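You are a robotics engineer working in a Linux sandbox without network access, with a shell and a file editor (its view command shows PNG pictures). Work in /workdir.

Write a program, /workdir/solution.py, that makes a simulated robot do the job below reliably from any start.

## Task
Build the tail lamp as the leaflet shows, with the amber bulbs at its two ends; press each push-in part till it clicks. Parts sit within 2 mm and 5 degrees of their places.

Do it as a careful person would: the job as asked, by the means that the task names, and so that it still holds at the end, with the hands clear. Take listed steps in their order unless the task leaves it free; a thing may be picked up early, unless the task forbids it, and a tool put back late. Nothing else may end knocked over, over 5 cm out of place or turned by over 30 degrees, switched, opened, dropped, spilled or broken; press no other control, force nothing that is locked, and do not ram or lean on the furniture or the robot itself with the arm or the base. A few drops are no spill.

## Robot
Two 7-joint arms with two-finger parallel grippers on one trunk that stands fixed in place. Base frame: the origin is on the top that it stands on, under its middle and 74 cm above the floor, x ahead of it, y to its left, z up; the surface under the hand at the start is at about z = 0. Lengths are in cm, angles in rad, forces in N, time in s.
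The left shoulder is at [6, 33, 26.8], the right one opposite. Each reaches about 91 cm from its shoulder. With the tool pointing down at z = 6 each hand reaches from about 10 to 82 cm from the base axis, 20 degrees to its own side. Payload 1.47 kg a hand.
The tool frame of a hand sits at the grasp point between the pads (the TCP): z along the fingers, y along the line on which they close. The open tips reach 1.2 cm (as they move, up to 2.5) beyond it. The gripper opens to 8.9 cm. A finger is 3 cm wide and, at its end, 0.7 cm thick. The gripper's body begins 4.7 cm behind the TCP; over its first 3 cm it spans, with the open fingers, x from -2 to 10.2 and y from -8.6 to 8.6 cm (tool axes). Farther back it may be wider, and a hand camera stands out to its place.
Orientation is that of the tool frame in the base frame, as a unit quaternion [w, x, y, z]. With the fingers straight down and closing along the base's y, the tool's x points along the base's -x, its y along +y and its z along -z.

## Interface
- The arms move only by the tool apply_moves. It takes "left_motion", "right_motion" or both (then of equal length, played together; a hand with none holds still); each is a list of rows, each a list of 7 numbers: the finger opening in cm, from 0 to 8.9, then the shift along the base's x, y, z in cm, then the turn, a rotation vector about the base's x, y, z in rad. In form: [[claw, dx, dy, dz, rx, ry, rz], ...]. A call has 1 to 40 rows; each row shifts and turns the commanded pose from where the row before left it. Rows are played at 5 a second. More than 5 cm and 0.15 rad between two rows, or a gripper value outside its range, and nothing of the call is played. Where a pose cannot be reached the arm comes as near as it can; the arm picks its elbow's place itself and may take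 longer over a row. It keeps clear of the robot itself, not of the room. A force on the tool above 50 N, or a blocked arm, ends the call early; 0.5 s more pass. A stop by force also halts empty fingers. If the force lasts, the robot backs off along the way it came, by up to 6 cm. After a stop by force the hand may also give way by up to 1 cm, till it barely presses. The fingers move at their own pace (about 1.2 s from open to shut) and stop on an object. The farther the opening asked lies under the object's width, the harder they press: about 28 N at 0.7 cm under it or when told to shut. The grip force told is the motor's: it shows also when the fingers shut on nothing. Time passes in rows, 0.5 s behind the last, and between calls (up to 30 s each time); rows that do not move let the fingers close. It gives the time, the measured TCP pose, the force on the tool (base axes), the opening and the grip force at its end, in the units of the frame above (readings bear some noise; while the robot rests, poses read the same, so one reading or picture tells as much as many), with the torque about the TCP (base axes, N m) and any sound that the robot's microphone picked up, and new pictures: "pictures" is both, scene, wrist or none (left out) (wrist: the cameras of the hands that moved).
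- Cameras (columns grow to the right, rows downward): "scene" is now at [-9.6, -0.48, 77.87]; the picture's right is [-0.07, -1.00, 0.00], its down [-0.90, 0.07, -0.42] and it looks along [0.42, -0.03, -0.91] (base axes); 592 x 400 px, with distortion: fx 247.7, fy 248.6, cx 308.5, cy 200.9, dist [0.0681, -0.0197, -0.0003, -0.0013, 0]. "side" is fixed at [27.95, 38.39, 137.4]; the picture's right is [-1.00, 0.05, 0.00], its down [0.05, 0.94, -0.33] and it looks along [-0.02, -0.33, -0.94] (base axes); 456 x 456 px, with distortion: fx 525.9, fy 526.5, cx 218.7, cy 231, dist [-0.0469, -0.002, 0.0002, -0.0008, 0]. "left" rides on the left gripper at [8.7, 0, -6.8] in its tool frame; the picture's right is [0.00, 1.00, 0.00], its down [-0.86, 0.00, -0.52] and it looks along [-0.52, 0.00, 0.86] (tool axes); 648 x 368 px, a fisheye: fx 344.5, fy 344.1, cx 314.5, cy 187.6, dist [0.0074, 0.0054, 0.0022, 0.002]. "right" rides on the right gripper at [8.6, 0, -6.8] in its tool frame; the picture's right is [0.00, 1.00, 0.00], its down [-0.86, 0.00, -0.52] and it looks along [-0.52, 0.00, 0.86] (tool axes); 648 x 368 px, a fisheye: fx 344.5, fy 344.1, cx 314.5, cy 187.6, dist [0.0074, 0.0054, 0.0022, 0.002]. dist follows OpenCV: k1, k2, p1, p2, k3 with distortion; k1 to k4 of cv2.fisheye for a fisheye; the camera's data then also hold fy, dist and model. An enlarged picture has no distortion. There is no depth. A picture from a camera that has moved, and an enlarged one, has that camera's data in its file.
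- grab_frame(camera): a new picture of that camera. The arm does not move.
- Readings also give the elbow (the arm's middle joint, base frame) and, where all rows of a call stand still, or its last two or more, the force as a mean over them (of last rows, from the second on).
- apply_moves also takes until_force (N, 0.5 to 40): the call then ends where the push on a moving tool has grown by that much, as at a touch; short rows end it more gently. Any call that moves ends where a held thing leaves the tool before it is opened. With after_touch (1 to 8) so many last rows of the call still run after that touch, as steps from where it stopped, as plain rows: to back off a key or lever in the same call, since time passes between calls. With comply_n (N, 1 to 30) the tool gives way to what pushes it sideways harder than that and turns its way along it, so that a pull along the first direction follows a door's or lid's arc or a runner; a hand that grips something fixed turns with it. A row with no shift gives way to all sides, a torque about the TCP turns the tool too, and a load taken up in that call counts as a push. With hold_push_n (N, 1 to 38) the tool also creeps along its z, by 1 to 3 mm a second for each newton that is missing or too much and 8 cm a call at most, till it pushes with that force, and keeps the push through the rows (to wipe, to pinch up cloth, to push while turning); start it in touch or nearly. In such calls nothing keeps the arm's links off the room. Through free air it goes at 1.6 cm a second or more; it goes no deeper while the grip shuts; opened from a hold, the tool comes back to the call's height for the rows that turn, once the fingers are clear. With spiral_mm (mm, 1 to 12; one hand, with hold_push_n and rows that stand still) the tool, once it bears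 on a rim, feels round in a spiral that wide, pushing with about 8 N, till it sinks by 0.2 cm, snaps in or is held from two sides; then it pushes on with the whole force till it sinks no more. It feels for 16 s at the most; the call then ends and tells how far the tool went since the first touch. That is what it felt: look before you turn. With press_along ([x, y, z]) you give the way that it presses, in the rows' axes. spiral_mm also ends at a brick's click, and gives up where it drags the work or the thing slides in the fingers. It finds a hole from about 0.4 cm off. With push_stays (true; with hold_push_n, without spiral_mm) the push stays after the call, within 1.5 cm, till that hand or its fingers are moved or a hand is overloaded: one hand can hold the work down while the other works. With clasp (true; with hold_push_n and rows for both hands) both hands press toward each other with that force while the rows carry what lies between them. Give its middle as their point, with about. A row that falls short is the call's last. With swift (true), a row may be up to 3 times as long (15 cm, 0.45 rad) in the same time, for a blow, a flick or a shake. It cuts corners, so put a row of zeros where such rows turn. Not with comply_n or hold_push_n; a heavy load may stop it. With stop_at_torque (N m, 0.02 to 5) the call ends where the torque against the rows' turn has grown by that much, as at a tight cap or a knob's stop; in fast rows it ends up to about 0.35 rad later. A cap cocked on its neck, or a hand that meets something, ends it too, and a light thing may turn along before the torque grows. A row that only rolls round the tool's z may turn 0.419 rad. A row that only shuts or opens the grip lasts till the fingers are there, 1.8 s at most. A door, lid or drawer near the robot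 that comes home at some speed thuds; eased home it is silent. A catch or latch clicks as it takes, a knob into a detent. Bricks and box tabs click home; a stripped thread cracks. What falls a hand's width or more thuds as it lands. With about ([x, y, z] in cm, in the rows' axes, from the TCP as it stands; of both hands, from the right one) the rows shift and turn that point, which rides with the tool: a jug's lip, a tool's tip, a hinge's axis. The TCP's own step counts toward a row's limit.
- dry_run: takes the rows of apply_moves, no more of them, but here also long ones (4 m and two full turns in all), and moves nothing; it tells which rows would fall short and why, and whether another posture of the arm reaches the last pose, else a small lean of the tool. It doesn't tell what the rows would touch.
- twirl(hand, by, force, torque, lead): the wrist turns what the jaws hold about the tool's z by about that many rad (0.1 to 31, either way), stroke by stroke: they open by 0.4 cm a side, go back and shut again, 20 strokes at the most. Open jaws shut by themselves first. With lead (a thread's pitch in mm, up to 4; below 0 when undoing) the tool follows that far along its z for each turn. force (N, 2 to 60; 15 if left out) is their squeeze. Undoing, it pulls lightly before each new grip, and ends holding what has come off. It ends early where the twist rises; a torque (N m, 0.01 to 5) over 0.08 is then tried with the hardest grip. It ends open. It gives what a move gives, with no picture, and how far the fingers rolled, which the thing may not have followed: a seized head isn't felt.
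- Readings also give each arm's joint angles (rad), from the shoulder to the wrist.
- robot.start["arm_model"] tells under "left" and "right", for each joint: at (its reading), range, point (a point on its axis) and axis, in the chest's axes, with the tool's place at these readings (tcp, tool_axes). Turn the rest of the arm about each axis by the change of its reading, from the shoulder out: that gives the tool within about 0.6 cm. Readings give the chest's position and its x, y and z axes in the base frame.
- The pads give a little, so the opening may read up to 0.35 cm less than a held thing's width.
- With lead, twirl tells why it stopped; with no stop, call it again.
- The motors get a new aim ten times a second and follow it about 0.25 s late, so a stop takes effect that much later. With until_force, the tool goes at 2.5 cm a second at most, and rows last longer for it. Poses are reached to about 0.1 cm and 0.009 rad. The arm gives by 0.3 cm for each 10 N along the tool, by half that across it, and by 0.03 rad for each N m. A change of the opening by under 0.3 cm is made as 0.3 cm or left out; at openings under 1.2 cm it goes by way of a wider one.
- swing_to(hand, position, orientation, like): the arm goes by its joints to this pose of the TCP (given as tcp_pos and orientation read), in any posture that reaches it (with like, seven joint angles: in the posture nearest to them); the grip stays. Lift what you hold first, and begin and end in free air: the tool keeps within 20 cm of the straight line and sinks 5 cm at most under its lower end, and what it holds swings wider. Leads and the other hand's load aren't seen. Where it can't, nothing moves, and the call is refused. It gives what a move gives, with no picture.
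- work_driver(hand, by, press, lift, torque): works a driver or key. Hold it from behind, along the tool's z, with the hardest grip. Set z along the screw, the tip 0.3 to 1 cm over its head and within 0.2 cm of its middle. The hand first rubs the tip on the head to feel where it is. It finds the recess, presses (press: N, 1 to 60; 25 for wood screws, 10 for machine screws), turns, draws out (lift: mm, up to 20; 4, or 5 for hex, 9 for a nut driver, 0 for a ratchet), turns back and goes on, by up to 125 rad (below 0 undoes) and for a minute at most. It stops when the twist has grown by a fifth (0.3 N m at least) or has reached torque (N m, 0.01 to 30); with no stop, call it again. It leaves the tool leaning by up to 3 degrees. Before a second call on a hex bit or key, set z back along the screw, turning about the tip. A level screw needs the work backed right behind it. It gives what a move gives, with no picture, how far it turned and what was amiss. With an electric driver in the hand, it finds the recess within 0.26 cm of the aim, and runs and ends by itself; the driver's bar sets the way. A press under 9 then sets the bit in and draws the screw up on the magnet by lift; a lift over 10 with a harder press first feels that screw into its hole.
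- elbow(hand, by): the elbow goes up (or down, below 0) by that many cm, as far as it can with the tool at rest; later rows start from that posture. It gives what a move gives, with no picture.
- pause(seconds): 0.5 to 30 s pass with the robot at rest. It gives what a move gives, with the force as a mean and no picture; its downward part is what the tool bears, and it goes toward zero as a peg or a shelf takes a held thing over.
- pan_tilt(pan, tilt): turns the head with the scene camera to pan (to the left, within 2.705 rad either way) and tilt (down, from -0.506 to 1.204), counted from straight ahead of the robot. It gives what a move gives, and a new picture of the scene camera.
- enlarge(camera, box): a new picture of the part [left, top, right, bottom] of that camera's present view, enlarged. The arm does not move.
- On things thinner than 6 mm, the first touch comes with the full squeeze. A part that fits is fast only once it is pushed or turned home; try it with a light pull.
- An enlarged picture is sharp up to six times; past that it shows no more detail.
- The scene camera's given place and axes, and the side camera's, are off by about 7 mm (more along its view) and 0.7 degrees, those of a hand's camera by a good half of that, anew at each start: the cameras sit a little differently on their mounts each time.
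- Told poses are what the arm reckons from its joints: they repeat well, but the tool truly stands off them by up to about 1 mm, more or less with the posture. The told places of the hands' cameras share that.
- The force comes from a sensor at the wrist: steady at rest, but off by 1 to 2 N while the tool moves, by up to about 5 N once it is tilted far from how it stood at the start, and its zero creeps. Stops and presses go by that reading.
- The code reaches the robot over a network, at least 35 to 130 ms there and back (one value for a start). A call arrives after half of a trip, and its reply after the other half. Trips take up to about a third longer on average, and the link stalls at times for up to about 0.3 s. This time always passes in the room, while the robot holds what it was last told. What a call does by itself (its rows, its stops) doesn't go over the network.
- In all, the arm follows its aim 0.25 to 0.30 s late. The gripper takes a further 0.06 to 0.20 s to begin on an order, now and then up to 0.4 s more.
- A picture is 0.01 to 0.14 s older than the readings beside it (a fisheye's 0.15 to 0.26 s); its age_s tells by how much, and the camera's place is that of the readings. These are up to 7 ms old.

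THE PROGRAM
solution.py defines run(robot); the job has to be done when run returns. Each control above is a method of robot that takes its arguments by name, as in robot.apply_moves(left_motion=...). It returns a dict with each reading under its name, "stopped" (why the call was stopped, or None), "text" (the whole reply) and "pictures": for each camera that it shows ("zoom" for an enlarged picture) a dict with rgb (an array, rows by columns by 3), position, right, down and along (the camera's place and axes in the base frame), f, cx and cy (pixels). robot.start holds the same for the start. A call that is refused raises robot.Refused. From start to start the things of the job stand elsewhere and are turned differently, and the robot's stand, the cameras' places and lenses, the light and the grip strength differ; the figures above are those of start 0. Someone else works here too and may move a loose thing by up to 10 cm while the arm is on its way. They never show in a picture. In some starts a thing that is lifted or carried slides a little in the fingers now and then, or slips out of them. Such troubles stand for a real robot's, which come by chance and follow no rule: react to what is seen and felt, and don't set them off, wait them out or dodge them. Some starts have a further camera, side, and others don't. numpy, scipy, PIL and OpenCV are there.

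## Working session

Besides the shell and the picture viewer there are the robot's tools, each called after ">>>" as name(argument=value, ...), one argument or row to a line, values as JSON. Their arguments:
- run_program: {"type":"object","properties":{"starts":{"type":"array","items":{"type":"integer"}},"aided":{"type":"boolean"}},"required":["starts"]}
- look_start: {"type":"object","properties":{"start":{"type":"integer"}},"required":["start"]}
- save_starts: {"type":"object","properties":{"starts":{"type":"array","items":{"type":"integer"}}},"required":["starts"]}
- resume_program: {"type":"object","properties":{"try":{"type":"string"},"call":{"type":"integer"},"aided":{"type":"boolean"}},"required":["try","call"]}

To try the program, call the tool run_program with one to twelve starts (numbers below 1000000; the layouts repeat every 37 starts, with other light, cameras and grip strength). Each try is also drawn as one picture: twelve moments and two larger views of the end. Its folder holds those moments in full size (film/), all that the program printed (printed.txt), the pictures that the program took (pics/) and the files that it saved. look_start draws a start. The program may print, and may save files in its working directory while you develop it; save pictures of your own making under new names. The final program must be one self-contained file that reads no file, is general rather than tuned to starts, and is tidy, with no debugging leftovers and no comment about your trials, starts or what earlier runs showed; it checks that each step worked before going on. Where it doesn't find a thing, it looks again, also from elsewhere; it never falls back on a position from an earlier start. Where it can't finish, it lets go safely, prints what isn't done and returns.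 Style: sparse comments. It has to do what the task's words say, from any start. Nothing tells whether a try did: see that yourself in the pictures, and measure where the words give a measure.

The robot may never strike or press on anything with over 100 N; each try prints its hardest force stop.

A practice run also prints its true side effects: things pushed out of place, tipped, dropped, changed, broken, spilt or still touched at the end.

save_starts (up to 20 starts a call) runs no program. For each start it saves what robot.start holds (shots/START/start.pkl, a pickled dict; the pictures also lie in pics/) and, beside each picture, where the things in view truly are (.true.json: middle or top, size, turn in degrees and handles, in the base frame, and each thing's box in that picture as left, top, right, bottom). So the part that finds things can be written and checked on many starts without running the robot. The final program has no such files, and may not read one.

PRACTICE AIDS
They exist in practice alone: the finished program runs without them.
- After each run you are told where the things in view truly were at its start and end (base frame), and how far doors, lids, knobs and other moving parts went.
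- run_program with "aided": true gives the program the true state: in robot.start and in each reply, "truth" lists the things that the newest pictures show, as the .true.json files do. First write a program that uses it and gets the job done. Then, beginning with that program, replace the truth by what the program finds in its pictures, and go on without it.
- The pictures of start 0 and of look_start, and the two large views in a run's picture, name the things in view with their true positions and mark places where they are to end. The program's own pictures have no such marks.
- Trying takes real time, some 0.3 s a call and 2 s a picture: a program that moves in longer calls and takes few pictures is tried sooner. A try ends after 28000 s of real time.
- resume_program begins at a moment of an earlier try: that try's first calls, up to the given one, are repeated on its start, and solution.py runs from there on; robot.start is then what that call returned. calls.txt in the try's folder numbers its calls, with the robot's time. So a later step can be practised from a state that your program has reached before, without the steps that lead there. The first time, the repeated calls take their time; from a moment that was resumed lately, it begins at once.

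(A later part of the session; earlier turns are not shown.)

```bash
cd /workdir; cat src/g_cell.py; cat src/h_job.py
```

```text
# ---------------------------------------------------------------- looking

ZONES = {"left": np.array([33.0, 31, 1]), "right": np.array([33.0, -29, 1])}
ELSEWHERE = [np.array([x, y, 1.0]) for y in (0, 16, -16, 44, -42) for x in (22, 46)]


def spread(side, stands, target):
    """How far apart the directions lie from which the hand's camera sees the target in these postures."""
    if len(stands) < 2:
        return 0
    origins, axes = links(side, np.array(stands))
    ways = unit(origins[:, 3] + axes[:, 3] @ CAMERA[:3, 3] - target)
    return np.linalg.svd(ways - ways.mean(0))[1][:2].sum() / 2


class Cell:
    """The robot, and what it knows of the table."""

    def __init__(self, robot):
        self.robot, self.state = robot, robot.start
        self.room, self.random = Room(), np.random.default_rng(0)
        self.arms = {side: Arm(self, side) for side in SHOULDER}
        self.housing, self.fixtures = pose(), []
        self.loose, self.fitted, self.phantoms, self.doubtful = [], [], [], []
        self.relief, self.fixed = np.zeros(CELLS, np.float32), np.zeros(CELLS, np.float32)
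        self.dropped, self.sounds = {}, []

    def call(self, name, **arguments):
        self.state = {**self.state, "heard": None, "stopped": None, **getattr(self.robot, name)(**arguments)}
        self.sounds += re.findall("snap|click|pop", str(self.state["heard"]))
        for arm in self.arms.values():
            if arm.part and arm.width < (arm.claw + arm.span) / 2 - 0.05:
                kind, arm.part = arm.part.kind, None
                self.dropped[kind] = arm.tool[:3, 3] * (1, 1, 0) + Z
                raise Trouble(f"the {kind.name} slipped out", self.dropped[kind])
        return self.state

    @property
    def parts(self):
        return self.loose + [Part(p.kind, self.housing @ p.pose) for p in self.fitted]

    @property
    def floor(self):
        """The height over which the hands may travel."""
        return 0.7 + max([6.0] + [p.top for p in self.parts])

    def skyline(self, places, sizes):
        """The height of what stands under balls of these sizes."""
        heights = np.full(places.shape[:-1], 4.3)
        for part in self.parts:
            if part.top > 4:
                near = norm((places - part.middle)[..., :2]) < sizes + part.kind.shape.radius
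                heights = np.maximum(heights, near * (part.top + 0.3))
        return heights

    def terrain(self, *without):
        things = [(HOUSING, self.housing)] + [p.thing for p in self.parts + self.doubtful if p not in without]
        return Terrain(stamp(np.maximum(self.relief, self.fixed), things))

    @staticmethod
    def use(arm):
        arm.other.park()
        return arm

    def picture(self, arm, target, radius):
        lens = self.robot.start["pictures"][arm.side]
        seen = move(inv(arm.tool @ CAMERA @ arm.mount), target)
        size = np.array(lens["rgb"].shape[1::-1])
        half = np.clip(lens["f"] * radius / norm(seen), size[1] / 12, size[1] / 2)
        middle = np.array([lens["cx"], lens["cy"]]) + lens["f"] * np.arctan2(norm(seen[:2]), seen[2]) * unit(seen[:2])
        middle = np.clip(middle, half, size - half)
        picture = self.call("enlarge", camera=arm.side, box=np.r_[middle - half, middle + half].tolist())["pictures"]["zoom"]
        arm.offset = arm.offset + picture["position"] - (arm.tool @ CAMERA)[:3, 3]
        fingers = (finger_shape(arm.width), arm.tool)
        return View(picture, arm.mount, arm.white).without([fingers], 0.1 if arm.mount[0, 3] else 0.8).without(self.fixtures, 0.3)

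    def arms_for(self, place, side="left"):
        """Both arms, the one on that side of the table first."""
        arm = self.arms[side if abs(place[1]) < 12 else "left" if place[1] > 0 else "right"]
        return arm, arm.other

    def look_round(self, arms, target, distance, count, radius, slant=0.0, without=()):
        """Pictures of a place from several sides, and which of these arms took them."""
        terrain, options = self.terrain(*without), []
        for arm in arms:
            options.append((arm, Planner(arm, terrain).viewpoints(target, distance, count, slant=slant)))
            if spread(arm.side, options[-1][1], target) > 0.42:
                break
        arm, stands = max(options, key=lambda o: spread(o[0].side, o[1], target))
        self.use(arm).rise()
        if not arm.part:
            arm.grip(OPEN)
        views = []
        for q in stands:
            try:
                arm.swing(q)
            except NoWay:
                continue
            self.call("pause", seconds=0.5)
            views.append(self.picture(arm, target, radius))
        if len(views) < 2:
            raise Trouble("there is no good view of a place")
        return arm, views

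    def get_bearings(self):
        """Finds the room and the housing from the head, then sets each hand's camera right against the housing."""
        for arm in sorted(self.arms.values(), key=lambda a: -a.tool[1, 3] * SHOULDER[a.side][1]):
            arm.park()
        lens = self.robot.start["pictures"]["scene"]
        middle = View(lens).project(np.array([36.0, 0, 0]))
        size = np.array(lens["rgb"].shape[1::-1])
        boxes = (np.r_[0, 0, size], np.r_[middle - 0.22 * size, middle + 0.22 * size].clip(0, np.r_[size, size]))
        pictures = [self.call("enlarge", camera="scene", box=box.tolist())["pictures"]["zoom"] for box in boxes]
        whole, near = (View(picture, white=balance([View(pictures[1])])) for picture in pictures)
        measure_room(self.room, whole, near)
        rough = self.housing = spot_housing(near, (33, 0), (17, 17), np.arange(0, TAU, 0.04))
        if rough is None:
            raise Trouble("the housing is not in sight")
        for arm in (self.arms["right"], self.arms["left"]):
            arm.mount, arm.white = np.eye(4), np.zeros(3)
            _, views = self.look_round([arm], move(self.housing, 3 * Z), 29, 4, 99)
            found = calibrate(views, self.housing)
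            if found is None:
                raise Trouble("the housing is not where it was")
            arm.white, (arm.mount, self.housing) = balance(views), found
        dx, dy = self.housing[:2, 3] - rough[:2, 3]
        self.room.right, self.room.back = self.room.right + dy, self.room.back + dx
        self.room.leaflet = shifted(self.room.leaflet, (dx - 0.3, dy, 0))
        self.fixtures = fixtures(self.room)
        stamp(self.fixed, self.fixtures)

    def missing(self, kind):
        return len(kind.seats) - sum(p.kind is kind for p in self.parts) - sum(a.part.kind is kind for a in self.arms.values() if a.part)

    def free_places(self, places, kind, known):
        room = self.room
        return [p for p in places if room.gap(p + Z, 0) > 0.5 and room.gap_to_robot(p, -0.5) > 0 and p[1] < room.left - 1
                and not any(o.kind is kind and norm(o.middle - p) < 1.5 for o in self.phantoms)
                and not any(s.depth(move(inv(o.pose), p[None]))[0] > -0.2 for o in known for s in o.kind.shape.solids)]

    def survey(self, middle, distance, kinds=LEAFLET_ORDER, over_housing=False):
        """Looks at a stretch of the table: forgets the parts that have gone from it, and finds those that are missing."""
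        _, views = self.look_round(self.arms_for(middle), middle, distance, 4, 99)
        bare = [view.without([(HOUSING, self.housing)], 0.3) for view in views]
        for part in list(self.loose):
            if sum(view.sees(view.project(part.middle)) for view in bare) > 2 and settle(bare, part.kind, part.pose, False).score < 0.25:
                self.loose.remove(part)
        half = 0.63 * distance
        for kind in PLAINEST_FIRST:
            n, seen, known = self.missing(kind), views if over_housing else bare, self.parts
            if n > 0 and kind in kinds:
                places = blobs(seen, kind, middle[:2], (half, half), n + 25, 9.0 if over_housing else 4.4)
                found = find(seen, kind, self.free_places(places, kind, known)[:n + 7], known)
                self.loose += [part for part in found[:n] if part.score > 0.2]
                self.doubtful += [part for part in found[n:] if part.score > 0.22 and not over_housing]
        self.doubtful = [part for part in self.doubtful if not any(part.overlaps(other) for other in self.parts)]
        carve(self.relief, [view.without([p.thing for p in self.parts], 0.1) for view in bare], middle, half)

    def search(self, kind):
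        """Looks for a part that is missing, first where it was dropped or belongs."""
        first, wanted = self.dropped.pop(kind, ZONES[kind.side]), self.missing(kind)
        places = [(first, 30), (ZONES[kind.side], 40)] + [(p, 32) for p in sorted(ELSEWHERE, key=lambda p: norm(p - first))]
        while self.missing(kind) >= max(wanted, 1):
            if not places:
                self.phantoms.clear()
                raise Trouble(f"a {kind.name} is not in sight")
            middle, distance = places.pop(0)
            self.survey(middle, distance, over_housing=norm(middle - self.housing[:3, 3]) < 26)

    def inspect(self, part):
        """Measures a part, and what stands round it, from close by."""
        kind, place = part.kind, part.middle
        radius = kind.shape.radius + 4
        arm, views = self.look_round(self.arms_for(place, kind.side), place, 15 + radius, 3, radius, 0.4 * (kind is RELAY), [part])
        others = [p for p in self.parts if p is not part]
        found = find(views, kind, [place], [p for p in others if p.kind is kind or p in self.loose], [part.pose])
        if not found or found[0].score < 0.3:
            places = blobs(views, kind, place[:2], (5, 5), 3, place[2] + 2)
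            found = sorted(found + find(views, kind, self.free_places(places, kind, others), others), key=lambda p: -p.score)
        if not found or found[0].score < 0.22:
            self.loose.remove(part)
            self.phantoms.append(part)
            raise Trouble(f"the {kind.name} is not where it was", place)
        part.pose = found[0].pose
        if kind.marks:
            stances = [part] + [settle(views, kind, part.pose @ flip) for flip in kind.flips]
            part.pose = max(stances, key=lambda stance: best_twin(views, stance)).pose
        for other in self.loose:
            if other is not part and norm(other.middle - part.middle) < radius:
                again = settle(views, other.kind, other.pose, False)
                other.pose = again.pose if again.score > 0.45 else other.pose
        self.doubtful = [p for p in self.doubtful if norm(p.middle - place) > radius + p.kind.shape.radius
                         or not p.overlaps(part) and settle(views, p.kind, p.pose, False).score > 0.4]
        things = [(HOUSING, self.housing)] + [p.thing for p in self.parts]
        carve(self.relief, [view.without(things, 0.08) for view in views], part.middle, radius)
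        return arm, views

    def refind_housing(self, arm):
        _, views = self.look_round([arm], move(self.housing, 2 * Z), 36, 3, 99)
        if arm.part:
            views = [view.without([(arm.part.kind.shape, view.told @ inv(CAMERA) @ arm.part.pose)], 0.3) for view in views]
        starts = [self.housing] + [spot_plate(view, self.housing)[1] for view in views]
        T, score = max((refit_housing(views, T, 3 * Z) for T in starts), key=lambda f: f[1])
        if score < 0.2:
            raise Trouble("the housing is not in sight")
        self.housing = flat_on_table(T)


# ---------------------------------------------------------------- the job

ALL_ROUND = np.radians(np.arange(-180, 180, 10))
TAPS = [(s * x, y) for x, ys in ((0.16, [0]), (0.08, [0.14, -0.14]), (0.32, [0]), (0.24, [0.14, -0.14])) for y in ys for s in (1, -1)]


class Job(Cell):
    @staticmethod
    def choose(arm, terrain, planning):
        """The arm to use and its plan. The other arm is asked only if this one has no good plan, or has had trouble."""
        plans = []
        for hand in (arm, arm.other):
            plan = planning(Planner(hand, terrain))
            if plan:
                plans.append((plan[0], hand, plan[1:]))
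                if plan[0] < 5 and not arm.shunned:
                    break
        return min(plans, key=lambda p: p[0], default=(0, arm, None))[1:]

    def pick(self, arm, part, grasp, width):
        kind, T = part.kind, part.pose @ grasp
        self.use(arm).rise()
        arm.grip(width + 0.7)
        way = way_out(T)
        slow = max((move(part.pose, kind.shape.corners) @ way).max() - (move(T, arm.tips) @ way).min(), 0) + 0.6
        arm.hover(T, way, slow)
        if arm.descend(T, slow, way) > 0.35:
            raise Trouble(f"the fingers met something beside the {kind.name}", part.middle)
        arm.grip(max(width - kind.squeeze, 0))
        if not width - 0.45 < arm.width < width + 0.3 or arm.width < arm.claw + 0.12:
            arm.grip(max(width, arm.width) + 0.7)
            raise Trouble(f"the fingers missed the {kind.name}", part.middle)
        self.loose.remove(part)
        held = inv(arm.tool) @ part.pose
        held[1, 3] -= move(held, Z * (kind.low + kind.top) / 2)[1]
        arm.part, arm.span = Part(kind, held, 0.7), arm.width
        arm.rise()

    def study_hold(self, arm):
        """Measures how the part sits in the fingers, against the bare table."""
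        arm.rise()
        terrain, part = self.terrain(), arm.part
        aim, radius = unit(move(inv(CAMERA), part.middle)), part.kind.shape.radius
        between = (arm.tool[:3, 3] + self.housing[:3, 3]) / 2
        for spot in terrain.spots(self.room, arm.side, between, min(1.5 * radius + 1, 6), 4):
            stands = Planner(arm, terrain).viewpoints(spot, 22, 1, aim)
            if stands:
                arm.swing(stands[0])
                break
        self.call("pause", seconds=0.5)
        found = find_held(self.picture(arm, move(arm.tool, part.middle), radius + 1), arm, True)
        if found.score < 0.2:
            raise Trouble(f"the {part.kind.name} is not seen in the fingers")
        arm.part = found

    def set_down(self, arm, T):
        arm.hover(T)
        arm.descend(shifted(T, -0.6 * Z), 1.6)
        self.loose.append(arm.release(1.0))
        arm.rise()

    def stagings(self, arm, terrain, kind, slopes):
        """Ways in which a part may lie on open stretches of the table, with its top toward the arm first."""
        near = (ZONES[arm.side] + move(self.housing, Z)) / 2
        for slope in slopes:
            for spot in terrain.spots(self.room, arm.side, near, kind.shape.radius + 2.5, 4):
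                ends = resting(kind, spot, slope)
                toward = ends[:, :3, 2] @ unit((SHOULDER[arm.side] - spot) * (1, 1, 0))
                yield from np.array_split(ends[np.argsort(-toward)], 3 if slope else 1)

    def put_aside(self, arm):
        """Lays the held part on the bare table, as nearly as it rests by itself."""
        part, terrain = arm.part, self.terrain()
        level = pose(R=turn(Z * (part.yaw if part.kind.round else np.round(part.yaw * 4 / TAU) * TAU / 4)))
        planner = Planner(arm, terrain)
        for raised in (0, 0.5):
            for ends in self.stagings(arm, terrain, part.kind, part.kind.rests + (0, 0.5, 1.0, 1.5, 2.2, np.pi)):
                tools = pose(Z * raised) @ ends @ level @ inv(part.pose)
                plan = planner.place(tools, arm.span)
                if plan:
                    self.set_down(arm, tools[plan[1]])
                    return
        raise Trouble(f"there is no room to put the {part.kind.name} down")

    def restage(self, arm, part, seat=None):
        """Moves a part to where it can be taken for its seat, or at least stands it up further; tells whether there is a way."""
        kind = part.kind
        slopes = [s for s in (*kind.rests, np.pi) if -0.35 < tilt(part.pose) - s < 1.8] or kind.rests[:1]

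        def leads_on(planner, staged):
            steeper = [s for s in kind.rests if 0.1 < tilt(staged.pose) - s < 1.8]
            return (planner.direct(staged, self.housing @ seat)
                    or any(planner.carry(staged, resting(kind, staged.middle * (1, 1, 0), s), ALL_ROUND) for s in steeper))

        def staging(planner):
            plans = []
            for ends in self.stagings(planner.arm, planner.terrain, kind, slopes):
                plan = planner.carry(part, ends, ALL_ROUND)
                if plan:
                    useful = seat is None or leads_on(planner, Part(kind, plan[3]))
                    plans.append((plan[0] + 2 * tilt(plan[3]) + (0 if useful else self.random.uniform(20, 25)), *plan[1:]))
                    if len(plans) > 7 or sum(p[0] < 20 for p in plans) > 2:
                        break
            return min(plans, key=lambda p: p[0], default=None)

        arm, plan = self.choose(arm, self.terrain(part), staging)
        if plan:
            grasp, width, end = plan
            self.pick(arm, part, grasp, width)
            self.set_down(arm, end @ grasp)
            self.loose[-1].tries = part.tries
        return bool(plan)

    def make_room(self, part):
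        """By turns, forgets what was taken to stand round a part, or moves away the neighbour that keeps the fingers from it."""
        def apart(other):
            return norm(other.middle - part.middle) - other.kind.shape.radius - part.kind.shape.radius

        if part.tries % 2:
            reach = part.kind.shape.radius + 2
            patch = patch_of(part.middle[:2] - reach, part.middle[:2] + reach)[0]
            self.relief[patch] = np.minimum(self.relief[patch], TRAY_TOP)
            self.doubtful = [other for other in self.doubtful if apart(other) > 3]
            return
        for other in sorted((p for p in self.loose if p is not part and apart(p) < 5), key=apart)[:3]:
            if self.restage(self.inspect(other)[0], other):
                return
        raise Trouble(f"the fingers find no way to the {part.kind.name}")

    def line_up(self, arm, seat, twist):
        """Brings the held part over its seat, by what the camera shows of both.

        Gives the tool's pose with the part home, and whether the fingers have room to go that far."""
        kind, lost = arm.part.kind, False
        for attempt in range(6):
            planner = Planner(arm, self.terrain())
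            ends = seat @ (about_z(2, twist) if kind.marks else about_z(24, arm.part.yaw))
            for short in np.array([0, 0.3, 0.55]) * kind.depth:
                tools = pose(Z * short) @ self.housing @ ends @ inv(arm.part.pose)
                plan = planner.place(tools, arm.span)
                if plan:
                    break
            else:
                raise Trouble(f"the {kind.name} cannot be fitted as it is held")
            k = plan[1]
            arm.hover(tools[k])
            self.call("pause", seconds=0.5)
            view = self.picture(arm, (move(self.housing, seat[:3, 3]) + move(arm.tool, arm.part.middle)) / 2, kind.shape.radius + 6)
            if attempt < 2 and find_held(view, arm, False) is not arm.part:
                self.study_hold(arm)
                continue
            covered = [(kind.shape, arm.tool @ arm.part.pose)] + [p.thing for p in self.parts]
            seen, score = refit_housing([view.without(covered, 0.1)], self.housing, seat[:3, 3])
            if score < 0.25 and not lost:
                self.refind_housing(arm)
                lost = True
                continue
            seen = seen if score > 0.25 else self.housing
            self.housing, T = flat_on_table(seen), seen @ ends[k] @ inv(arm.part.pose)
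            error = difference(tools[k], shifted(T, Z * short))
            if norm(error[:3]) < 0.4 and norm(error[3:]) < 0.06:
                return T, not short
        raise Trouble(f"the {kind.name} does not line up with its seat")

    def clicked(self, kind, heard):
        """Whether the part has clicked home since that many sounds were heard. Cups and collars do not click."""
        return kind not in (CUP, COLLAR) and self.sounds[heard:][-1:] == ["snap"]

    @staticmethod
    def tap_in(arm, T, inside):
        """Taps round the seat till a soft part sinks in; a spiral would wring it in the fingers."""
        across = unit(np.cross(T[:3, 1], Z))
        for x, y in TAPS:
            arm.rows([np.r_[0.35 * Z, 0, 0, 0], REST])
            arm.descend(shifted(T, x * across + y * np.cross(Z, across) - 0.4 * Z), arm.part.kind.depth + 0.6, pace=0.07)
            if arm.tool[2, 3] < inside:
                return

    def insert(self, arm, seat):
        """Sets the held part into its seat and lets go; tells whether it has clicked."""
        kind, heard = arm.part.kind, len(self.sounds)
        for twist in (0, 0.12, -0.12) if kind.round and kind.marks else (0, 0):
            T, roomy = self.line_up(arm, seat, twist)
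            inside = T[2, 3] + min(0.5 * kind.depth, 0.45) + (0.05 if kind in (RELAY, GROMMET) else 0.16)
            if not arm.descend(shifted(T, -0.55 * Z), max(kind.depth, 0 if kind.round else 1.8) + 1.05, pace=0.1):
                continue
            if arm.tool[2, 3] > inside and kind is GROMMET:
                self.tap_in(arm, T, inside)
            elif arm.tool[2, 3] > inside:
                arm.push(8, spiral_mm=3)
            if arm.tool[2, 3] < inside:
                firm = roomy and T[2, 2] < -0.97 and kind not in (CUP, GROMMET, COLLAR)
                arm.push(kind.force if firm else 5, comply_n=2)
                arm.release()
                self.loose.append(Part(kind, self.housing @ seat))
                arm.rise()
                return self.clicked(kind, heard)
            self.study_hold(arm)
        raise Trouble(f"the {kind.name} does not find its seat")

    def press(self, arm, kind, seat):
        """Presses a part with the shut fingers; tells whether it is home."""
        top, asides, heard = move(self.housing @ seat, Z * kind.height), (0, 0.4, -0.4, 0.8, -0.8), len(self.sounds)
        tools = np.concatenate([pose(top) @ about_z(24) @ pose(R=DOWN) @ pose((x, 0, 0.15 - fingertip(0))) for x in asides])
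        for _ in range(3):
            extra = 0.6 * np.repeat(np.square(asides), 24) + 0.1 * norm(tools[:, :3, 0] - arm.tool[:3, 0])
            arm, plan = self.choose(arm, self.terrain(), lambda planner: planner.place(pose(0.35 * Z) @ tools, 0, extra))
            if not plan:
                raise Trouble(f"the fingers find no way to press the {kind.name}")
            T = tools[plan[0]]
            self.use(arm).rise()
            arm.grip(0)
            arm.hover(T)
            touched = arm.descend(shifted(T, -0.5 * Z), kind.depth + 1.6)
            pressed = touched and arm.tool[2, 3] < T[2, 3] + 0.6 * min(kind.depth, 1) + 0.1 and arm.push(kind.force + 2, comply_n=2)
            over = arm.tool[2, 3] - T[2, 3]
            arm.rise()
            if self.clicked(kind, heard) or pressed or not touched:
                return self.clicked(kind, heard) or abs(over) < 0.3
            arm.shunned.append(T)
        return False

    def sits(self, part, seat, views):
        """Whether the part is in its seat, if not yet home."""
        if norm(part.pose[:3, 3] - move(self.housing, seat[:3, 3])) > 1.5:
            return False
        seen, score = refit_housing([view.without([part.thing], 0.1) for view in views], self.housing, seat[:3, 3])
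        off = inv((seen if score > 0.15 else self.housing) @ seat) @ part.pose
        return norm(off[:2, 3]) < 0.3 and off[2, 3] < 0.6 * part.kind.depth and tilt(off) < 0.17

    def work_on(self, kind, seat):
        """One round of work toward filling a seat; tells whether it is filled."""
        if kind in self.dropped or not any(p.kind is kind for p in self.loose):
            self.search(kind)
        place = move(self.housing, seat[:3, 3])
        part = min((p for p in self.loose if p.kind is kind), key=lambda p: (norm(p.middle - place) > 4, p.tries, -p.score))
        part.tries += 1
        arm, views = self.inspect(part)
        if self.sits(part, seat, views):
            part.pose = self.housing @ seat
            home = kind is CUP or self.press(arm, kind, seat)
        else:
            arm, plan = self.choose(arm, self.terrain(part), lambda planner: planner.direct(part, self.housing @ seat))
            if not plan:
                if not self.restage(arm, part, seat):
                    self.make_room(part)
                return False
            self.pick(arm, part, *plan[:2])
            self.study_hold(arm)
            home = self.insert(arm, seat) or kind is not CUP and self.press(arm, kind, seat)
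            part = self.loose[-1]
        if home:
            self.loose.remove(part)
        return home

    def free_hands(self):
        for arm in self.arms.values():
            try:
                arm.rise()
                if arm.part:
                    self.put_aside(arm)
            except Trouble as trouble:
                print(f"Putting a part down: {trouble}.")
                if arm.part:
                    for _ in range(8):
                        if arm.descend(shifted(arm.aim, -3 * Z), 3):
                            break
                    self.loose.append(arm.release())
                arm.rise()

    def recover(self, trouble):
        """Notes the pose that gave trouble, empties the hands and looks again at what has changed."""
        for arm in self.arms.values():
            arm.shunned, arm.goal = arm.shunned + [arm.goal] * (arm.goal is not None), None
        for _ in range(2):
            try:
                self.free_hands()
                if trouble.place is not None:
                    self.survey(trouble.place, 30)
                return
            except Trouble as further:
                print(f"Recovering: {further}.")

    def persist(self, step, tries):
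        for _ in range(tries):
            try:
                if step() is not False:
                    return True
            except Trouble as trouble:
                print(f"Trying again: {trouble}.")
                self.recover(trouble)
        return False

    def build(self):
        """Does the job, and returns what is left of it."""
        todo = [(kind, seat) for kind in LEAFLET_ORDER for seat in kind.seats]
        if not self.persist(self.get_bearings, 3):
            return todo
        for side in ("right", "left"):
            self.persist(lambda: self.survey(ZONES[side], 40, [k for k in LEAFLET_ORDER if k.side == side]), 2)
        while todo and self.persist(lambda: bool(self.work_on(*todo[0])), 12):
            self.fitted.append(Part(*todo.pop(0)))
            for arm in self.arms.values():
                arm.shunned, arm.goal = [], None
        return todo


def run(robot):
    job = Job(robot)
    left = job.build()
    for arm in job.arms.values():
        job.persist(arm.park, 2)
    print("Not fitted: " + ", ".join(kind.name for kind, _ in left) + "." if left else "The tail lamp is built.")
```

```bash
cd /workdir; cat src/d_parts.py; cat dev/fake.py; cat dev/ed.py; cat dev/go_on.py; cat dev/trace.py
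```

```text
# ---------------------------------------------------------------- the parts (origin: the middle of the foot; z up when fitted)

class Kind:
    """One sort of part.

    colours and marks are shapes, each with the cue that it shows: the first find the part, the second tell
    its twins apart (poses with one outline). body is what the fingers take: half sizes along x and y (one
    radius if round), bottom and top; stem is the same for one that stands on its head. entry is the height of
    the foot where it meets the mouth of its seat. rests are the slopes at which it may be put down, and flips
    the poses upside down that look much like it. pitch is the best lean of the fingers to its axis, slant the
    greatest (in degrees) with which it is fitted, bite the least depth of a grasp, and force what it takes to click."""

    def __init__(self, name, side, shape, colours, body, seats, entry, marks=(), twins=(), rests=(0,),
                 squeeze=0.8, pitch=0.0, slant=50, force=30, stem=None, flips=(), bite=0.3):
        self.name, self.side, self.shape, self.colours, self.marks, self.twins = name, side, shape, colours, list(marks), twins
        self.half, self.low, self.top = np.resize(body[:-2], 2), body[-2], body[-1]
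        self.round, self.stem, self.flips, self.bite = len(body) == 3, stem, flips, bite
        self.seats, self.depth = [pose(seat) for seat in seats], entry - seats[0][2]
        self.rests, self.squeeze, self.pitch, self.slant, self.force = rests, squeeze, pitch, slant, force
        self.height = shape.corners[:, 2].max()
        self.looks = colours + [(shape, None)]
        self.swell = 0.012 / self.half.min()


def spins(n):
    return [pose(R=turn(Z * yaw)) for yaw in np.arange(n) * TAU / 2 / n]


def cup_kind():
    bowl, rim = lathe((1.5, 0), (2.4, 0.9), (2.4, 1.8)), lathe((2.4, 1.77), (2.4, 1.8))
    shape = Shape([bowl], [ring(2.4, 1.8), ring(2.27, 1.8), ring(1.27, 0.3)], clear=1)
    return Kind("reflector cup", "left", shape, [(Shape([bowl]), grey), (Shape([rim], hidden=[bowl - 0.05 * Z]), grey)],
                (2.4, 0.9, 1.8), [(x, 0, FLOOR) for x in SOCKETS], 3.8, rests=(0, 0.7, 1.25, 1.7))


def bulb_kind(name, cue, wedge, r, top, filament, seats, entry):
    neck = wedge[2]
    dome = [(r * np.cos(a), top - r * (1 - np.sin(a))) for a in np.linspace(0, 1.5, 7)]
    bulb, base = lathe((0.81 * r, neck), (r, neck + 0.43 * r), *dome, n=32), block(*wedge[:2], 0, neck)
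    (x0, z0), (x1, z1), (_, z2) = filament
    thread = wire([(x0, 0, z0), (x1, 0, z1), (0, 0, z2), (-x1, 0, z1), (-x0, 0, z0)], 0.025)
    stub = lathe((wedge[0] * 0.7, 0), (wedge[0] * 0.7, neck), n=12)
    colours = [(Shape([bulb, stub] if cue is glass else [bulb]), cue)]
    marks = [(Shape([base]), light), (Shape(thread, clear=4), shade)]
    return Kind(name, "left", Shape([bulb], hidden=[base], clear=2), colours, (r, neck + 0.43 * r, top - 0.87 * r),
                seats, entry, marks, spins(36), (0, TAU / 4), slant=10, force=21, flips=[pose(Z * (neck + top), DOWN)])


def lens_kind(name, cue, hx, hy, top, ribs, seats):
    r = 0.27
    box = np.vstack([oblong(hx, hy, 0, r=0.5)] + [oblong(hx - inset, hy - inset, top - r + r * np.sin(a), r=0.5 - inset)
                                                  for a in np.linspace(0, TAU / 4, 4) for inset in [r - r * np.cos(a)]])
    bars = [block(0.15, hy - 0.55, top - 0.4, top - 0.3, x) for x in (np.arange(ribs) - (ribs - 1) / 2) * 0.6]
    size, middle = np.array([hx, hy, top / 2]), pose((0, 0, top / 2))
    turns = [R for R in Rotation.create_group("O").as_matrix() if np.abs(np.abs(R) @ size - size).max() < 0.35]
    twins = [middle @ pose(R=R) @ inv(middle) for R in turns if R[:, 0].sum() > 0]
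    return Kind(name, "right", Shape([box]), [(Shape([box]), cue)], (hx, hy, 0.2, top - 0.4), seats, RIM,
                [(Shape(bars, clear=ribs), light)], twins, rests=(0, TAU / 4))


def reflector_kind():
    pin, disc = lathe((0.3, 0), (0.35, 0.1), (0.35, 1.0), n=16), lathe((1.59, 1.0), (1.59, 1.77))
    face = lathe((1.5, 1.77), (1.5, 1.81), (0.7, 1.94))
    colours = [(Shape([face], hidden=[disc, pin]), red), (Shape([disc, pin], hidden=[face]), black)]
    return Kind("round reflector", "right", Shape([disc, face, pin]), colours, (1.59, 1.0, 1.77),
                [(s * PIN_X, LEDGE_Y, 1.8) for s in (-1, 1)], FLOOR, rests=(0.65, 1.25, 1.7))


def stud_kind(name, cue, stem, neck, head, top, bore, bevel, foot, entry, **handling):
    solids = [lathe((head - bevel, neck), (head, neck + bevel), (head, top - bevel), (head - bevel, top), n=32),
              lathe((stem - 0.06, 0), (stem, 0.08), (stem, neck), n=24)]
    shape = Shape(solids, [ring(head - bevel, top), ring(bore, top - bevel / 2), ring(bore, 0)])
    return Kind(name, "left", shape, [(Shape(solids), cue)], (head, neck + bevel, top - bevel),
                [(s * TAB_X, 0, foot) for s in (-1, 1)], entry, stem=([stem], 0.05, neck - 0.12), **handling)


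def relay_kind():
    base, can = lathe((1.46, 1.0), (1.46, 1.55)), lathe((1.4, 1.55), (1.4, 4.22), (1.27, 4.35))
    blades = [block(0.06, 0.3, 0, 1.0, x) for x in (-0.6, 0.6)]
    colours = [(Shape([can], hidden=[base]), blue), (Shape([base], hidden=[can]), black)]
    return Kind("relay", "right", Shape([can, base], [ring(1.3, 4.35)], blades), colours, (1.4, 1.55, 4.22),
                [(0, RELAY_Y, 2.3)], 3.29, [(Shape(blades, hidden=[base, can]), brass)], spins(36), (0, TAU / 4),
                pitch=-0.55, slant=30)


LARGE = ((0.68, 0.24, 0.9), 0.98, 3.8, ((0.21, 0.9), (0.38, 2.45), (0, 2.65)))
SMALL = ((0.42, 0.17, 0.7), 0.56, 2.5, ((0.12, 0.7), (0.21, 1.65), (0, 1.78)))
CUP, REFLECTOR, RELAY = cup_kind(), reflector_kind(), relay_kind()
AMBER = bulb_kind("amber bulb", amber, *LARGE, [(x, 0, 2.9) for x in SOCKETS[::3]], 3.8)
CLEAR = bulb_kind("clear bulb", glass, *LARGE, [(x, 0, 2.9) for x in SOCKETS[1:3]], 3.8)
SMALL_BULB = bulb_kind("small bulb", glass, *SMALL, [(0, LEDGE_Y, 2.9)], 3.6)
INDICATOR = lens_kind("indicator lens", grey, 2.9, 2.9, 4.5, 8, [(x, 0, 2.85) for x in SOCKETS[::3]])
RED_LENS = lens_kind("red lens", red, 5.7, 2.9, 4.5, 17, [(0, 0, 2.85)])
SMALL_LENS = lens_kind("small lens", grey, 2.1, 1.3, 3.2, 5, [(0, LEDGE_Y, 2.85)])
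GROMMET = stud_kind("grommet", black, 0.66, 0.93, 1.1, 1.85, 0.43, 0.13, 1.45, TAB_TOP, rests=(0, 1.17, 1.75), squeeze=0.45, bite=0.5)
COLLAR = stud_kind("steel collar", zinc, 0.4, 1.7, 0.8, 2.21, 0.28, 0.02, 1.6, 3.3, rests=(0, 1.33, 1.85))
LEAFLET_ORDER = (CUP, AMBER, CLEAR, SMALL_BULB, INDICATOR, RED_LENS, SMALL_LENS, REFLECTOR, GROMMET, COLLAR, RELAY)
PLAINEST_FIRST = (RED_LENS, RELAY, AMBER, CUP, REFLECTOR, COLLAR, GROMMET, INDICATOR, SMALL_LENS, CLEAR, SMALL_BULB)


class Part:
    def __init__(self, kind, T, score=1.0):
        self.kind, self.pose, self.score, self.tries = kind, T, score, 0

    @property
    def middle(self):
        return move(self.pose, self.kind.shape.middle)

    @property
    def top(self):
        return (self.kind.shape.corners @ self.pose[2, :3]).max() + self.pose[2, 3]

    @property
    def yaw(self):
        """Of a held part: the turn about its axis that brings the fingers' line onto y."""
        return np.arctan2(self.pose[1, 0], self.pose[1, 1])

    @property
    def thing(self):
        return self.kind.shape, self.pose

    def overlaps(self, other):
        return any(s.depth(move(inv(a.pose), b.middle[None]))[0] > -0.6 * min(b.kind.half.min(), 1.0)
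                   for a, b in ((self, other), (other, self)) for s in a.kind.shape.solids)
# offline planning bench: a Job with a kinematic stand-in for the robot
import sys,pickle,glob,time,os,re
os.environ['OMP_NUM_THREADS']='1'
for f in 'a_geom b_kin c_cues c_view d_lamp d_parts d_find e_arm f_plan g_cell h_job'.split(): exec(compile(open(f'/workdir/src/{f}.py').read(),f,'exec'))
np.set_printoptions(precision=2,suppress=True,linewidth=190)
class Fake:
    class Refused(Exception): pass
    def __init__(s):
        s.start={}
        for side in SHOULDER: s.put(side,WAITING); s.start[side+'_gripper_width']=8.9
    def put(s,side,q):
        o,a=links(side,q); x,y,z,w=Rotation.from_matrix(a[0,3]).as_quat()
        s.start.update({side+'_joint angles':list(q),side+'_tcp_pos':o[0,3],side+'_orientation':[w,x,y,z]})
def bench(H=pose((33,0,0),turn(Z*1.57)),right=-56):
    r=Fake(); j=Job(r); j.housing=H; j.room.right=right; j.room.back=72; j.room.left=58; j.room.leaflet=pose((56,3,0)); j.room.half=21.5
    j.fixtures=fixtures(j.room); stamp(j.fixed,j.fixtures); return r,j
def lying(kind,x,y,slope,k=0,z=0): return Part(kind,resting(kind,np.array([x,y,z],float),slope)[k])
def tl(T): return np.degrees(np.arccos(np.clip(-T[2,2],-1,1)))
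import os; os.chdir('/workdir')
def sub(path, old, new):
    s = open(path).read(); assert s.count(old) == 1, (path, old, s.count(old)); open(path, 'w').write(s.replace(old, new))
def between(path, a, b, new):
    s = open(path).read(); i = s.index(a); j = s.index(b, i); open(path, 'w').write(s[:i] + new + s[j:])
G, K, U, V, L, R, F, A, P, C, J, T = [f'src/{n}.py' for n in 'a_geom b_kin c_cues c_view d_lamp d_parts d_find e_arm f_plan g_cell h_job'.split()] + ['dev/trace.py']
_persist = Job.persist
def _go_on(self, step, tries):
    if tries < 12: return _persist(self, step, tries)
    if not _persist(self, step, 6): print('GAVE UP')
    return True
Job.persist = _go_on


# ---- development trace (never part of the final program)
import os, sys, resource, pickle, time, traceback, builtins
cv2.setNumThreads(1)
np.set_printoptions(precision=2, suppress=True, linewidth=200)
_LOG = None; _N = [0]; _PICS = []; _T0 = time.time(); _ALL = []; _SW = []
def _log(*a):
    builtins.print(*a, file=_LOG, flush=True)
def print(*a):
    _log('##', *a); _ALL.append(f'{_N[0]}:' + ' '.join(map(str, a)).replace('Trying again: ', ''))
def _p(T): return f'{T[:3,3]} t{np.degrees(tilt(T)):.0f} y{np.degrees(heading(T)):.0f}'
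def _fmt(x):
    if isinstance(x, Part): return f'<{x.kind.name} {x.middle} t{np.degrees(tilt(x.pose)):.0f} y{np.degrees(heading(x.pose)):.0f} s{x.score:.2f}>'
    if isinstance(x, Kind): return x.name
    if isinstance(x, Arm): return x.side
    if isinstance(x, View): return f'V{getattr(x,"n","")}'
    if isinstance(x, np.ndarray): return '{' + _p(x) + '}' if x.shape == (4, 4) else str(x) if x.size < 8 else f'array{x.shape}'
    if isinstance(x, (list, tuple)): return '[' + ' '.join(_fmt(y) for y in x[:5]) + ']'
    if isinstance(x, float): return f'{x:.2f}'
    return str(x)[:40]
_call = Cell.call
def _traced(self, name, **k):
    _N[0] += 1
    q0 = self.arms[k['hand']].joints if 'hand' in k else None
    try: return _call(self, name, **k)
    except self.robot.Refused as e:
        _log(f'  {_N[0]} {name} REFUSED', str(e)[:200]); raise
    finally:
        side = k.get('hand') or ('left' if 'left_motion' in k else 'right' if 'right_motion' in k else None)
        if name == 'swing_to': _SW.append((side, q0, k['like'], self.arms[side].joints, self.arms[side].other.joints))
        if not side and self.state['heard']: _log(f'  {_N[0]} {name} HEARD', self.state['heard'])
        if side:
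            a = self.arms[side]; s = self.state
            o = ' '.join(f'{x}={y}' for x, y in k.items() if x in ('until_force', 'hold_push_n', 'spiral_mm'))
            d = np.sum(k[side + '_motion'], 0)[1:4] if name == 'apply_moves' else ''
            _log(f'  {_N[0]} {name[:5]} {side[0]} {d} {o} -> {a.tool[:3,3]} t{np.degrees(np.arccos(min(1,-a.tool[2,2]))):.0f} F{a.read("force")} w{a.width:.2f} g{a.read("grip_force"):.0f}', 'HEARD ' + str(s['heard']) if s['heard'] else '', 'STOP ' + s['stopped'].split(':', 1)[-1].split(';')[0].replace('the force on the tool changed by as much as was asked', 'touch')[:70] if s['stopped'] else '', s.get(f'the {side} tool went since the first touch', '') if 'spiral_mm' in k else '')
        if name == 'enlarge':
            _PICS.append(dict(n=_N[0], cam=k['camera'], tag='', pic={x: y for x, y in self.state['pictures']['zoom'].items() if x != 'rgb'}, truth=self.state.get('truth')))
Cell.call = _traced
_picture = Cell.picture
def _tpicture(self, arm, target, radius):
    v = _picture(self, arm, target, radius); v.n = len(_PICS) - 1
    _PICS[-1].update(tag=sys._getframe(1).f_code.co_name + '/' + sys._getframe(2).f_code.co_name, mount=arm.mount, white=arm.white, tool=arm.tool, width=arm.width, housing=self.housing, leaflet=(self.room.leaflet, self.room.half),
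                     held=arm.part and (arm.part.kind.name, arm.part.pose, arm.part.score), fits=[])
    return v
Cell.picture = _tpicture
def _wrap(owner, name, after=None):
    f = getattr(owner, name) if owner else globals()[name]
    def g(*a, **k):
        args = ' '.join(_fmt(x) for x in (a[1:] if owner else a[:2] if name == 'find' else a[:1] if name in ('find_held', 'refit_housing', 'best_twin') else a)); t = time.process_time()
        if owner in (Job, Cell): _log(f'> {name} {args}')
        r = f(*a, **k)
        extra = after(a, r) if after else ''
        if r is not None or extra or owner not in (Job, Cell): _log(f'< {name}', '' if owner in (Job, Cell) else args, '=', _fmt(r), extra or '', f'{time.process_time() - t:.1f}s')
        return r
    setattr(owner, name, g) if owner else globals().__setitem__(name, g)
def _inspected(a, r):
    for v in r[1]: _PICS[v.n]['fits'].append((a[1].kind.name, a[1].pose))
    return _fmt(a[1])
def _surveyed(a, r):
    for p in _PICS[-4:]: p['fits'] = [(q.kind.name, q.pose) for q in a[0].loose]
    return '\n   ' + '\n   '.join(_fmt(p) for p in a[0].loose) + '\n   doubtful ' + ' '.join(_fmt(p) for p in a[0].doubtful)
def _held(a, r):
    _PICS[a[0].n]['fits'].append((r.kind.name, a[1].tool @ r.pose)); d = r.pose @ inv(a[1].part.pose)
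    return f'moved {r.middle - a[1].part.middle} {rotvec(d[:3,:3])}'
def _housed(a, r):
    for v in a[0]: _PICS[v.n]['fits'].append(('housing', r[0]))
    return f'moved {move(r[0], a[2]) - move(a[1], a[2])} {difference(a[1], r[0])[5]:.3f}'
for _n in ('pick', 'insert', 'press', 'restage', 'make_room', 'put_aside', 'work_on', 'sits', 'set_down'): _wrap(Job, _n)
_wrap(Job, 'line_up')
_wrap(Cell, 'inspect', _inspected); _wrap(Cell, 'survey', _surveyed); _wrap(Cell, 'search'); _wrap(Cell, 'refind_housing')
_wrap(Planner, 'direct', lambda a, r: r and f'pitch {np.degrees(np.arcsin(-r[1][2,0])):.0f} tip {r[1][:3,3] + r[1][:3,2] * fingertip(r[2])} pick tilt {np.degrees(np.arccos(min(1,-(a[1].pose @ r[1])[2,2]))):.0f}')
_wrap(None, 'find', lambda a, r: ' '.join(f'{p.raw[0]:.2f}/{p.raw[1]:.2f}' for p in r[:6])); _wrap(None, 'find_held', _held); _wrap(None, 'refit_housing', _housed); _wrap(None, 'best_twin')
_wrap(None, 'calibrate', lambda a, r: r and f'{difference(np.eye(4), r[0])} agree {[round(agreement([v], [(HOUSING, None)], r[1]), 2) for v in a[0]]}')
_run = run
def run(robot):
    global _LOG
    _LOG = open('log.txt', 'w')
    try: _run(robot)
    except Exception:
        _log(traceback.format_exc()); _ALL.append(traceback.format_exc()[-700:])
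    finally:
        pickle.dump(_PICS, open('log.pkl', 'wb')); pickle.dump(_SW, open('swings.pkl', 'wb'))
        builtins.print(f'{_N[0]} calls {len(_PICS)} pics {time.time() - _T0:.0f}s cpu {time.process_time():.0f}s {resource.getrusage(0).ru_maxrss >> 10}MB |', ' '.join(_ALL).replace('the ', '')[-600:])
```

```bash
cd /workdir; cat dev/dry.py; echo ------; cat dev/dry2.py; echo -----; cat dev/e11.py; echo ----; grep -n "def fingertip" -A8 src/*.py; grep -n "def finger_shape" -A14 src/*.py; nproc
```

```text
exec(open('/workdir/dev/fake.py').read())
def fkT(side,q):
    o,a=links(side,q); return poses(a[:,3],o[:,3])
def track(side,q,T):
    for _ in range(60):
        Ts=fkT(side,q+np.vstack([np.zeros(7),1e-4*np.eye(7)]))
        e=np.r_[T[:3,3]-Ts[0,:3,3],10*rotvec(T[:3,:3]@Ts[0,:3,:3].T)]
        if norm(e)<.02: break
        J=np.array([np.r_[t[:3,3]-Ts[0,:3,3],10*rotvec(t[:3,:3]@Ts[0,:3,:3].T)] for t in Ts[1:]]).T/1e-4
        q=q+np.linalg.pinv(J)@(e*min(1,1.5/norm(e)))
    return q
if not os.path.exists('/workdir/dev/dry_b.pkl'):
    B=[];why={}
    for f in sorted(glob.glob('/workdir/runs/025_start*/dry.pkl')):
        for what,side,q,w,A,step,s in pickle.load(open(f,'rb')):
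            m=re.search(r'\(row (\d+): (.*?); short by ([\d.]+) cm and ([\d.]+)',s)
            k=(what,m and re.sub(r'\d','#',m[2])); why[k]=why.get(k,0)+1
            if m and int(m[1])>2 and 'body' in m[2] or m and 'itself' in m[2]:
                T=shifted(A,step*(int(m[1])-1)-unit(step)*float(m[3]))
                B.append((what,side,track(side,track(side,q,A),T),w,T,float(m[3]),float(m[4]),unit(step)))
    print(why); pickle.dump(B,open('/workdir/dev/dry_b.pkl','wb'))
B=pickle.load(open('/workdir/dev/dry_b.pkl','rb'))
if __name__=='__main__':
    import collections
    S=collections.defaultdict(list)
    for what,side,q,w,T,sh,ang,d in B:
        b=balls(side,q)[0]; g=np.where(LINK<2,99,Room.gap_to_robot(b,BALLS[:,5]))
        f=Room.gap_to_robot(move(T,finger_points(w)),0).min()
        k=g.argmin() if g.min()<f else 'f'; S[what,k].append(min(g.min(),f))
    for k,v in sorted(S.items(),key=str): print(k,len(v),np.percentile(v,[5,25,50,75,95]).round(1))
    print(np.percentile([b[5] for b in B],[5,25,50,75,95]))
------
__name__='x';exec(open('/workdir/dev/dry.py').read())
from scipy.optimize import least_squares
what=np.array([b[0] for b in B]); W=np.array([b[3] for b in B]); TT=np.array([b[4] for b in B])
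AX=np.array([SHOULDER[b[1]] if b[0]=='own' else np.zeros(3) if b[0]=='trunk' else SHOULDER['left' if b[1]=='right' else 'right'] for b in B])*(1,1,0)
LK=[links(b[1],b[2]) for b in B]; O=np.array([l[0][0] for l in LK]); AXS=np.array([l[1][0] for l in LK])
O[:,3]=TT[:,:3,3];AXS[:,3]=TT[:,:3,:3]
tip=fingertip(W)
H0=np.array([(2,0,0,0,3),(2,-7.6,0,0,4),(2,-7.6,0,7,4.2),(3,0,0,-13,4.2),(3,0,0,-9,4),(3,0,5.5,-6,1.5),(3,-2,0,-10,4),(3,9.3,0,-8.5,2.),(3,5.8,0,-10.7,1.8)])
Lk=H0[:,0].astype(int); mirrored=H0[:,2]!=0
OB=np.array([(2,0,5.7,7.8),(1.3,0,14.8,6.4),(0,0,22,6),(0,0,28,7)]); OT=np.array([(.5,0,3.7,6.1),(0,0,9,3.5),(0,0,15,3),(0,0,22,3),(0,0,29,3)])
F0=np.array([(0,1.0,.6),(0.1,2,.6),(1.5,4.5,1.)])
sizes=np.cumsum([OB.size,OT.size,4*len(H0)])
def unpack(x):
    a,b,c,d=np.split(x,sizes); return a.reshape(-1,4),b.reshape(-1,4),c.reshape(-1,4),d.reshape(-1,3)
def gaps_(x):
    ob,ot,H,F=unpack(x); H=H.copy(); H[~mirrored,1]=0
    Hs=np.vstack([H,H[mirrored]*(1,-1,1,1)]); L_=np.r_[Lk,Lk[mirrored]]
    P=O[:,L_]+np.einsum('nbij,bj->nbi',AXS[:,L_],Hs[:,:3]); R=Hs[:,3]
    fp=np.array([np.c_[0*W,sy*(W/2+f[0]),tip-f[1]] for f in F for sy in(-1,1)]).transpose(1,0,2)
    P=np.concatenate([P,O[:,3,None]+np.einsum('nij,nbj->nbi',AXS[:,3],fp)],1)-AX[:,None]; R=np.r_[R,np.repeat(F[:,2],2)]
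    gb=norm(P[:,:,None]-ob[:,:3])-ob[:,3]; gt=norm(P[:,:,None]-ot[:,:3])-ot[:,3]
    gb=np.concatenate([gb,99+0*gb[...,:1]],2)
    g=np.where((what=='trunk')[:,None,None],gt,gb)-R[:,None]
    return g,np.r_[np.arange(len(H0)),np.flatnonzero(mirrored),np.repeat(20+np.arange(len(F)),2)]
x0=np.r_[OB.ravel(),OT.ravel(),H0[:,1:].ravel(),F0.ravel()]
def res(x,k):
    g=gaps_(x)[0].reshape(len(W),-1); m=g.min(1); sm=m-np.log(np.exp(-k*(g-m[:,None])).sum(1))/k
    return np.r_[sm,(x-x0)*0.1]
x=x0
for k in(2,5,15): x=least_squares(res,x,args=(k,),loss='cauchy',f_scale=.3 if k<15 else .15,max_nfev=20).x
ob,ot,H,F=unpack(x);g,ids=gaps_(x);m=g.min((1,2));who=ids[g.min(2).argmin(1)];wo=g.min(1).argmin(1)
st=lambda s:(int(s.sum()),np.percentile(m[s],[10,50,90]).round(1).tolist()) if s.any() else ''
for i,o in enumerate(ob): print('base',o,st((wo==i)&(what!='trunk')))
for i,o in enumerate(ot): print('trunk',o,st((wo==i)&(what=='trunk')))
for i,h in enumerate(H): print(Lk[i],h,st(who==i))
for i,f in enumerate(F): print('finger',f,st(who==20+i))
print(np.percentile(m,[1,5,25,50,75,95,99]))
pickle.dump(x,open('/workdir/dev/dry_x.pkl','wb'))
-----
def _run(robot):
    job = Job(robot); out = []; rng = np.random.default_rng(int(abs(robot.start['left_tcp_pos'][0]) * 1000))
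    for arm in sorted(job.arms.values(), key=lambda a: -a.tool[1, 3] * SHOULDER[a.side][1]): arm.park()
    t0 = time.time()
    for side, what in (('left', 'own'), ('left', 'trunk'), ('right', 'trunk'), ('right', 'far'), ('right', 'own')):
        arm = job.use(job.arms[side]); n = 0
        axis = {'own': SHOULDER[side], 'far': SHOULDER[arm.other.side], 'trunk': np.zeros(3)}[what] * (1, 1, 0)
        for _ in range(400):
            if n >= (24 if what == 'trunk' else 30 if side == 'left' or what == 'far' else 10): break
            inner = -np.sign(axis[1])
            b = rng.uniform(-0.9, 0.9) if what == 'trunk' else inner * rng.uniform(-0.6, 1.1)
            if what == 'own' and side == 'right': b = rng.uniform(-0.2, 1.1)
            out_ = np.array([np.cos(b), np.sin(b), 0]); lean = rng.uniform(0, 1.0)
            lb = b + rng.uniform(-1.0, 1.0) * (1 if what != 'trunk' else 1.8)
            yaw = np.pi + (rng.normal(0, 0.7) if rng.random() < 0.6 else rng.uniform(-np.pi, np.pi))
            def tool(r, z, dy=0): 
                R = turn(Z * lb) @ turn(Y * lean) @ turn(Z * (yaw + dy)) @ DOWN
                return pose(axis + r * out_ + Z * z - R[:, 2] * 2.5, R)
            r0 = 21 if what != 'trunk' else 20
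            w = float(rng.choice([2.0, 2.9, 2.9, 3.5, 4.5]))
            if n % 6: w = arm.claw
            old, arm.claw = arm.claw, w
            H = arm.above(tool(r0, 2)); arm.claw = old
            q, cost = arm.posture(H, tool(r0 - 3, 2), margin=0.5)
            if q is None: continue
            try: arm.grip(w); arm.swing(q)
            except Trouble as t: continue
            n += 1
            for z, dy in ((1.3, 0), (4.0, 0.4), (8, 0), (1.3, -0.4)):
                A = tool(r0, z, dy); step = -0.35 * out_
                rows = [np.r_[w, A[:3, 3] - arm.tool[:3, 3], rotvec(A[:3, :3] @ arm.tool[:3, :3].T)].tolist()] + [np.r_[w, step, 0, 0, 0].tolist()] * 39
                try: s = robot.dry_run(**{side + '_motion': rows})['text']
                except robot.Refused as e: s = 'REFUSED ' + str(e)
                out.append((what, side, arm.joints, w, A, step, s))
            pickle.dump(out, open('dry.pkl', 'wb'))
    print(len(out), out[-1][-1][:200])
----
src/d_lamp.py:31:def fingertip(opening):
src/d_lamp.py-32-    """How far the fingers reach beyond the TCP."""
src/d_lamp.py-33-    return 5.5 * np.sqrt(1 - ((opening / 2 - 0.9) / 5.5) ** 2) - 2.99
src/d_lamp.py-34-
src/d_lamp.py-35-
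src/d_lamp.py-36-def finger_shape(opening):
src/d_lamp.py-37-    tip, solids = fingertip(opening), []
src/d_lamp.py-38-    for s in (-1, 1):
src/d_lamp.py-39-        for inner, outer, half, end, length, r in ((0, 0.7, 1.6, 0, 4, 0.5), (0.7, 1.2, 0.8, 0.7, 3.6, 0)):
src/d_lamp.py:36:def finger_shape(opening):
src/d_lamp.py-37-    tip, solids = fingertip(opening), []
src/d_lamp.py-38-    for s in (-1, 1):
src/d_lamp.py-39-        for inner, outer, half, end, length, r in ((0, 0.7, 1.6, 0, 4, 0.5), (0.7, 1.2, 0.8, 0.7, 3.6, 0)):
src/d_lamp.py-40-            solids.append(block(half, length / 2, s * (opening / 2 + inner), s * (opening / 2 + outer), 0, tip - end - length / 2, r)[:, [0, 2, 1]])
src/d_lamp.py-41-        solids.append(np.vstack([oblong(1.5, 1.3, tip - 4, 0, s * (opening / 2 + 1.7)), oblong(1.5, 2.6, -6, 0, s * (opening / 4 + 3.6))]))
src/d_lamp.py-42-    return Shape(solids)
src/d_lamp.py-43-
src/d_lamp.py-44-
src/d_lamp.py-45-def plan_of(view, image, middle, half, z, step):
src/d_lamp.py-46-    """The picture laid flat on the plane at that height; rows run along y and columns along x."""
src/d_lamp.py-47-    xs, ys = (middle[k] + np.arange(-half[k], half[k] + 1e-6, step) for k in (0, 1))
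src/d_lamp.py-48-    grid = np.stack([*np.meshgrid(xs, ys), np.full((len(ys), len(xs)), z)], -1)
src/d_lamp.py-49-    pixels = view.project(grid)
src/d_lamp.py-50-    return grid, sample(image, pixels), view.sees(pixels)
2
```

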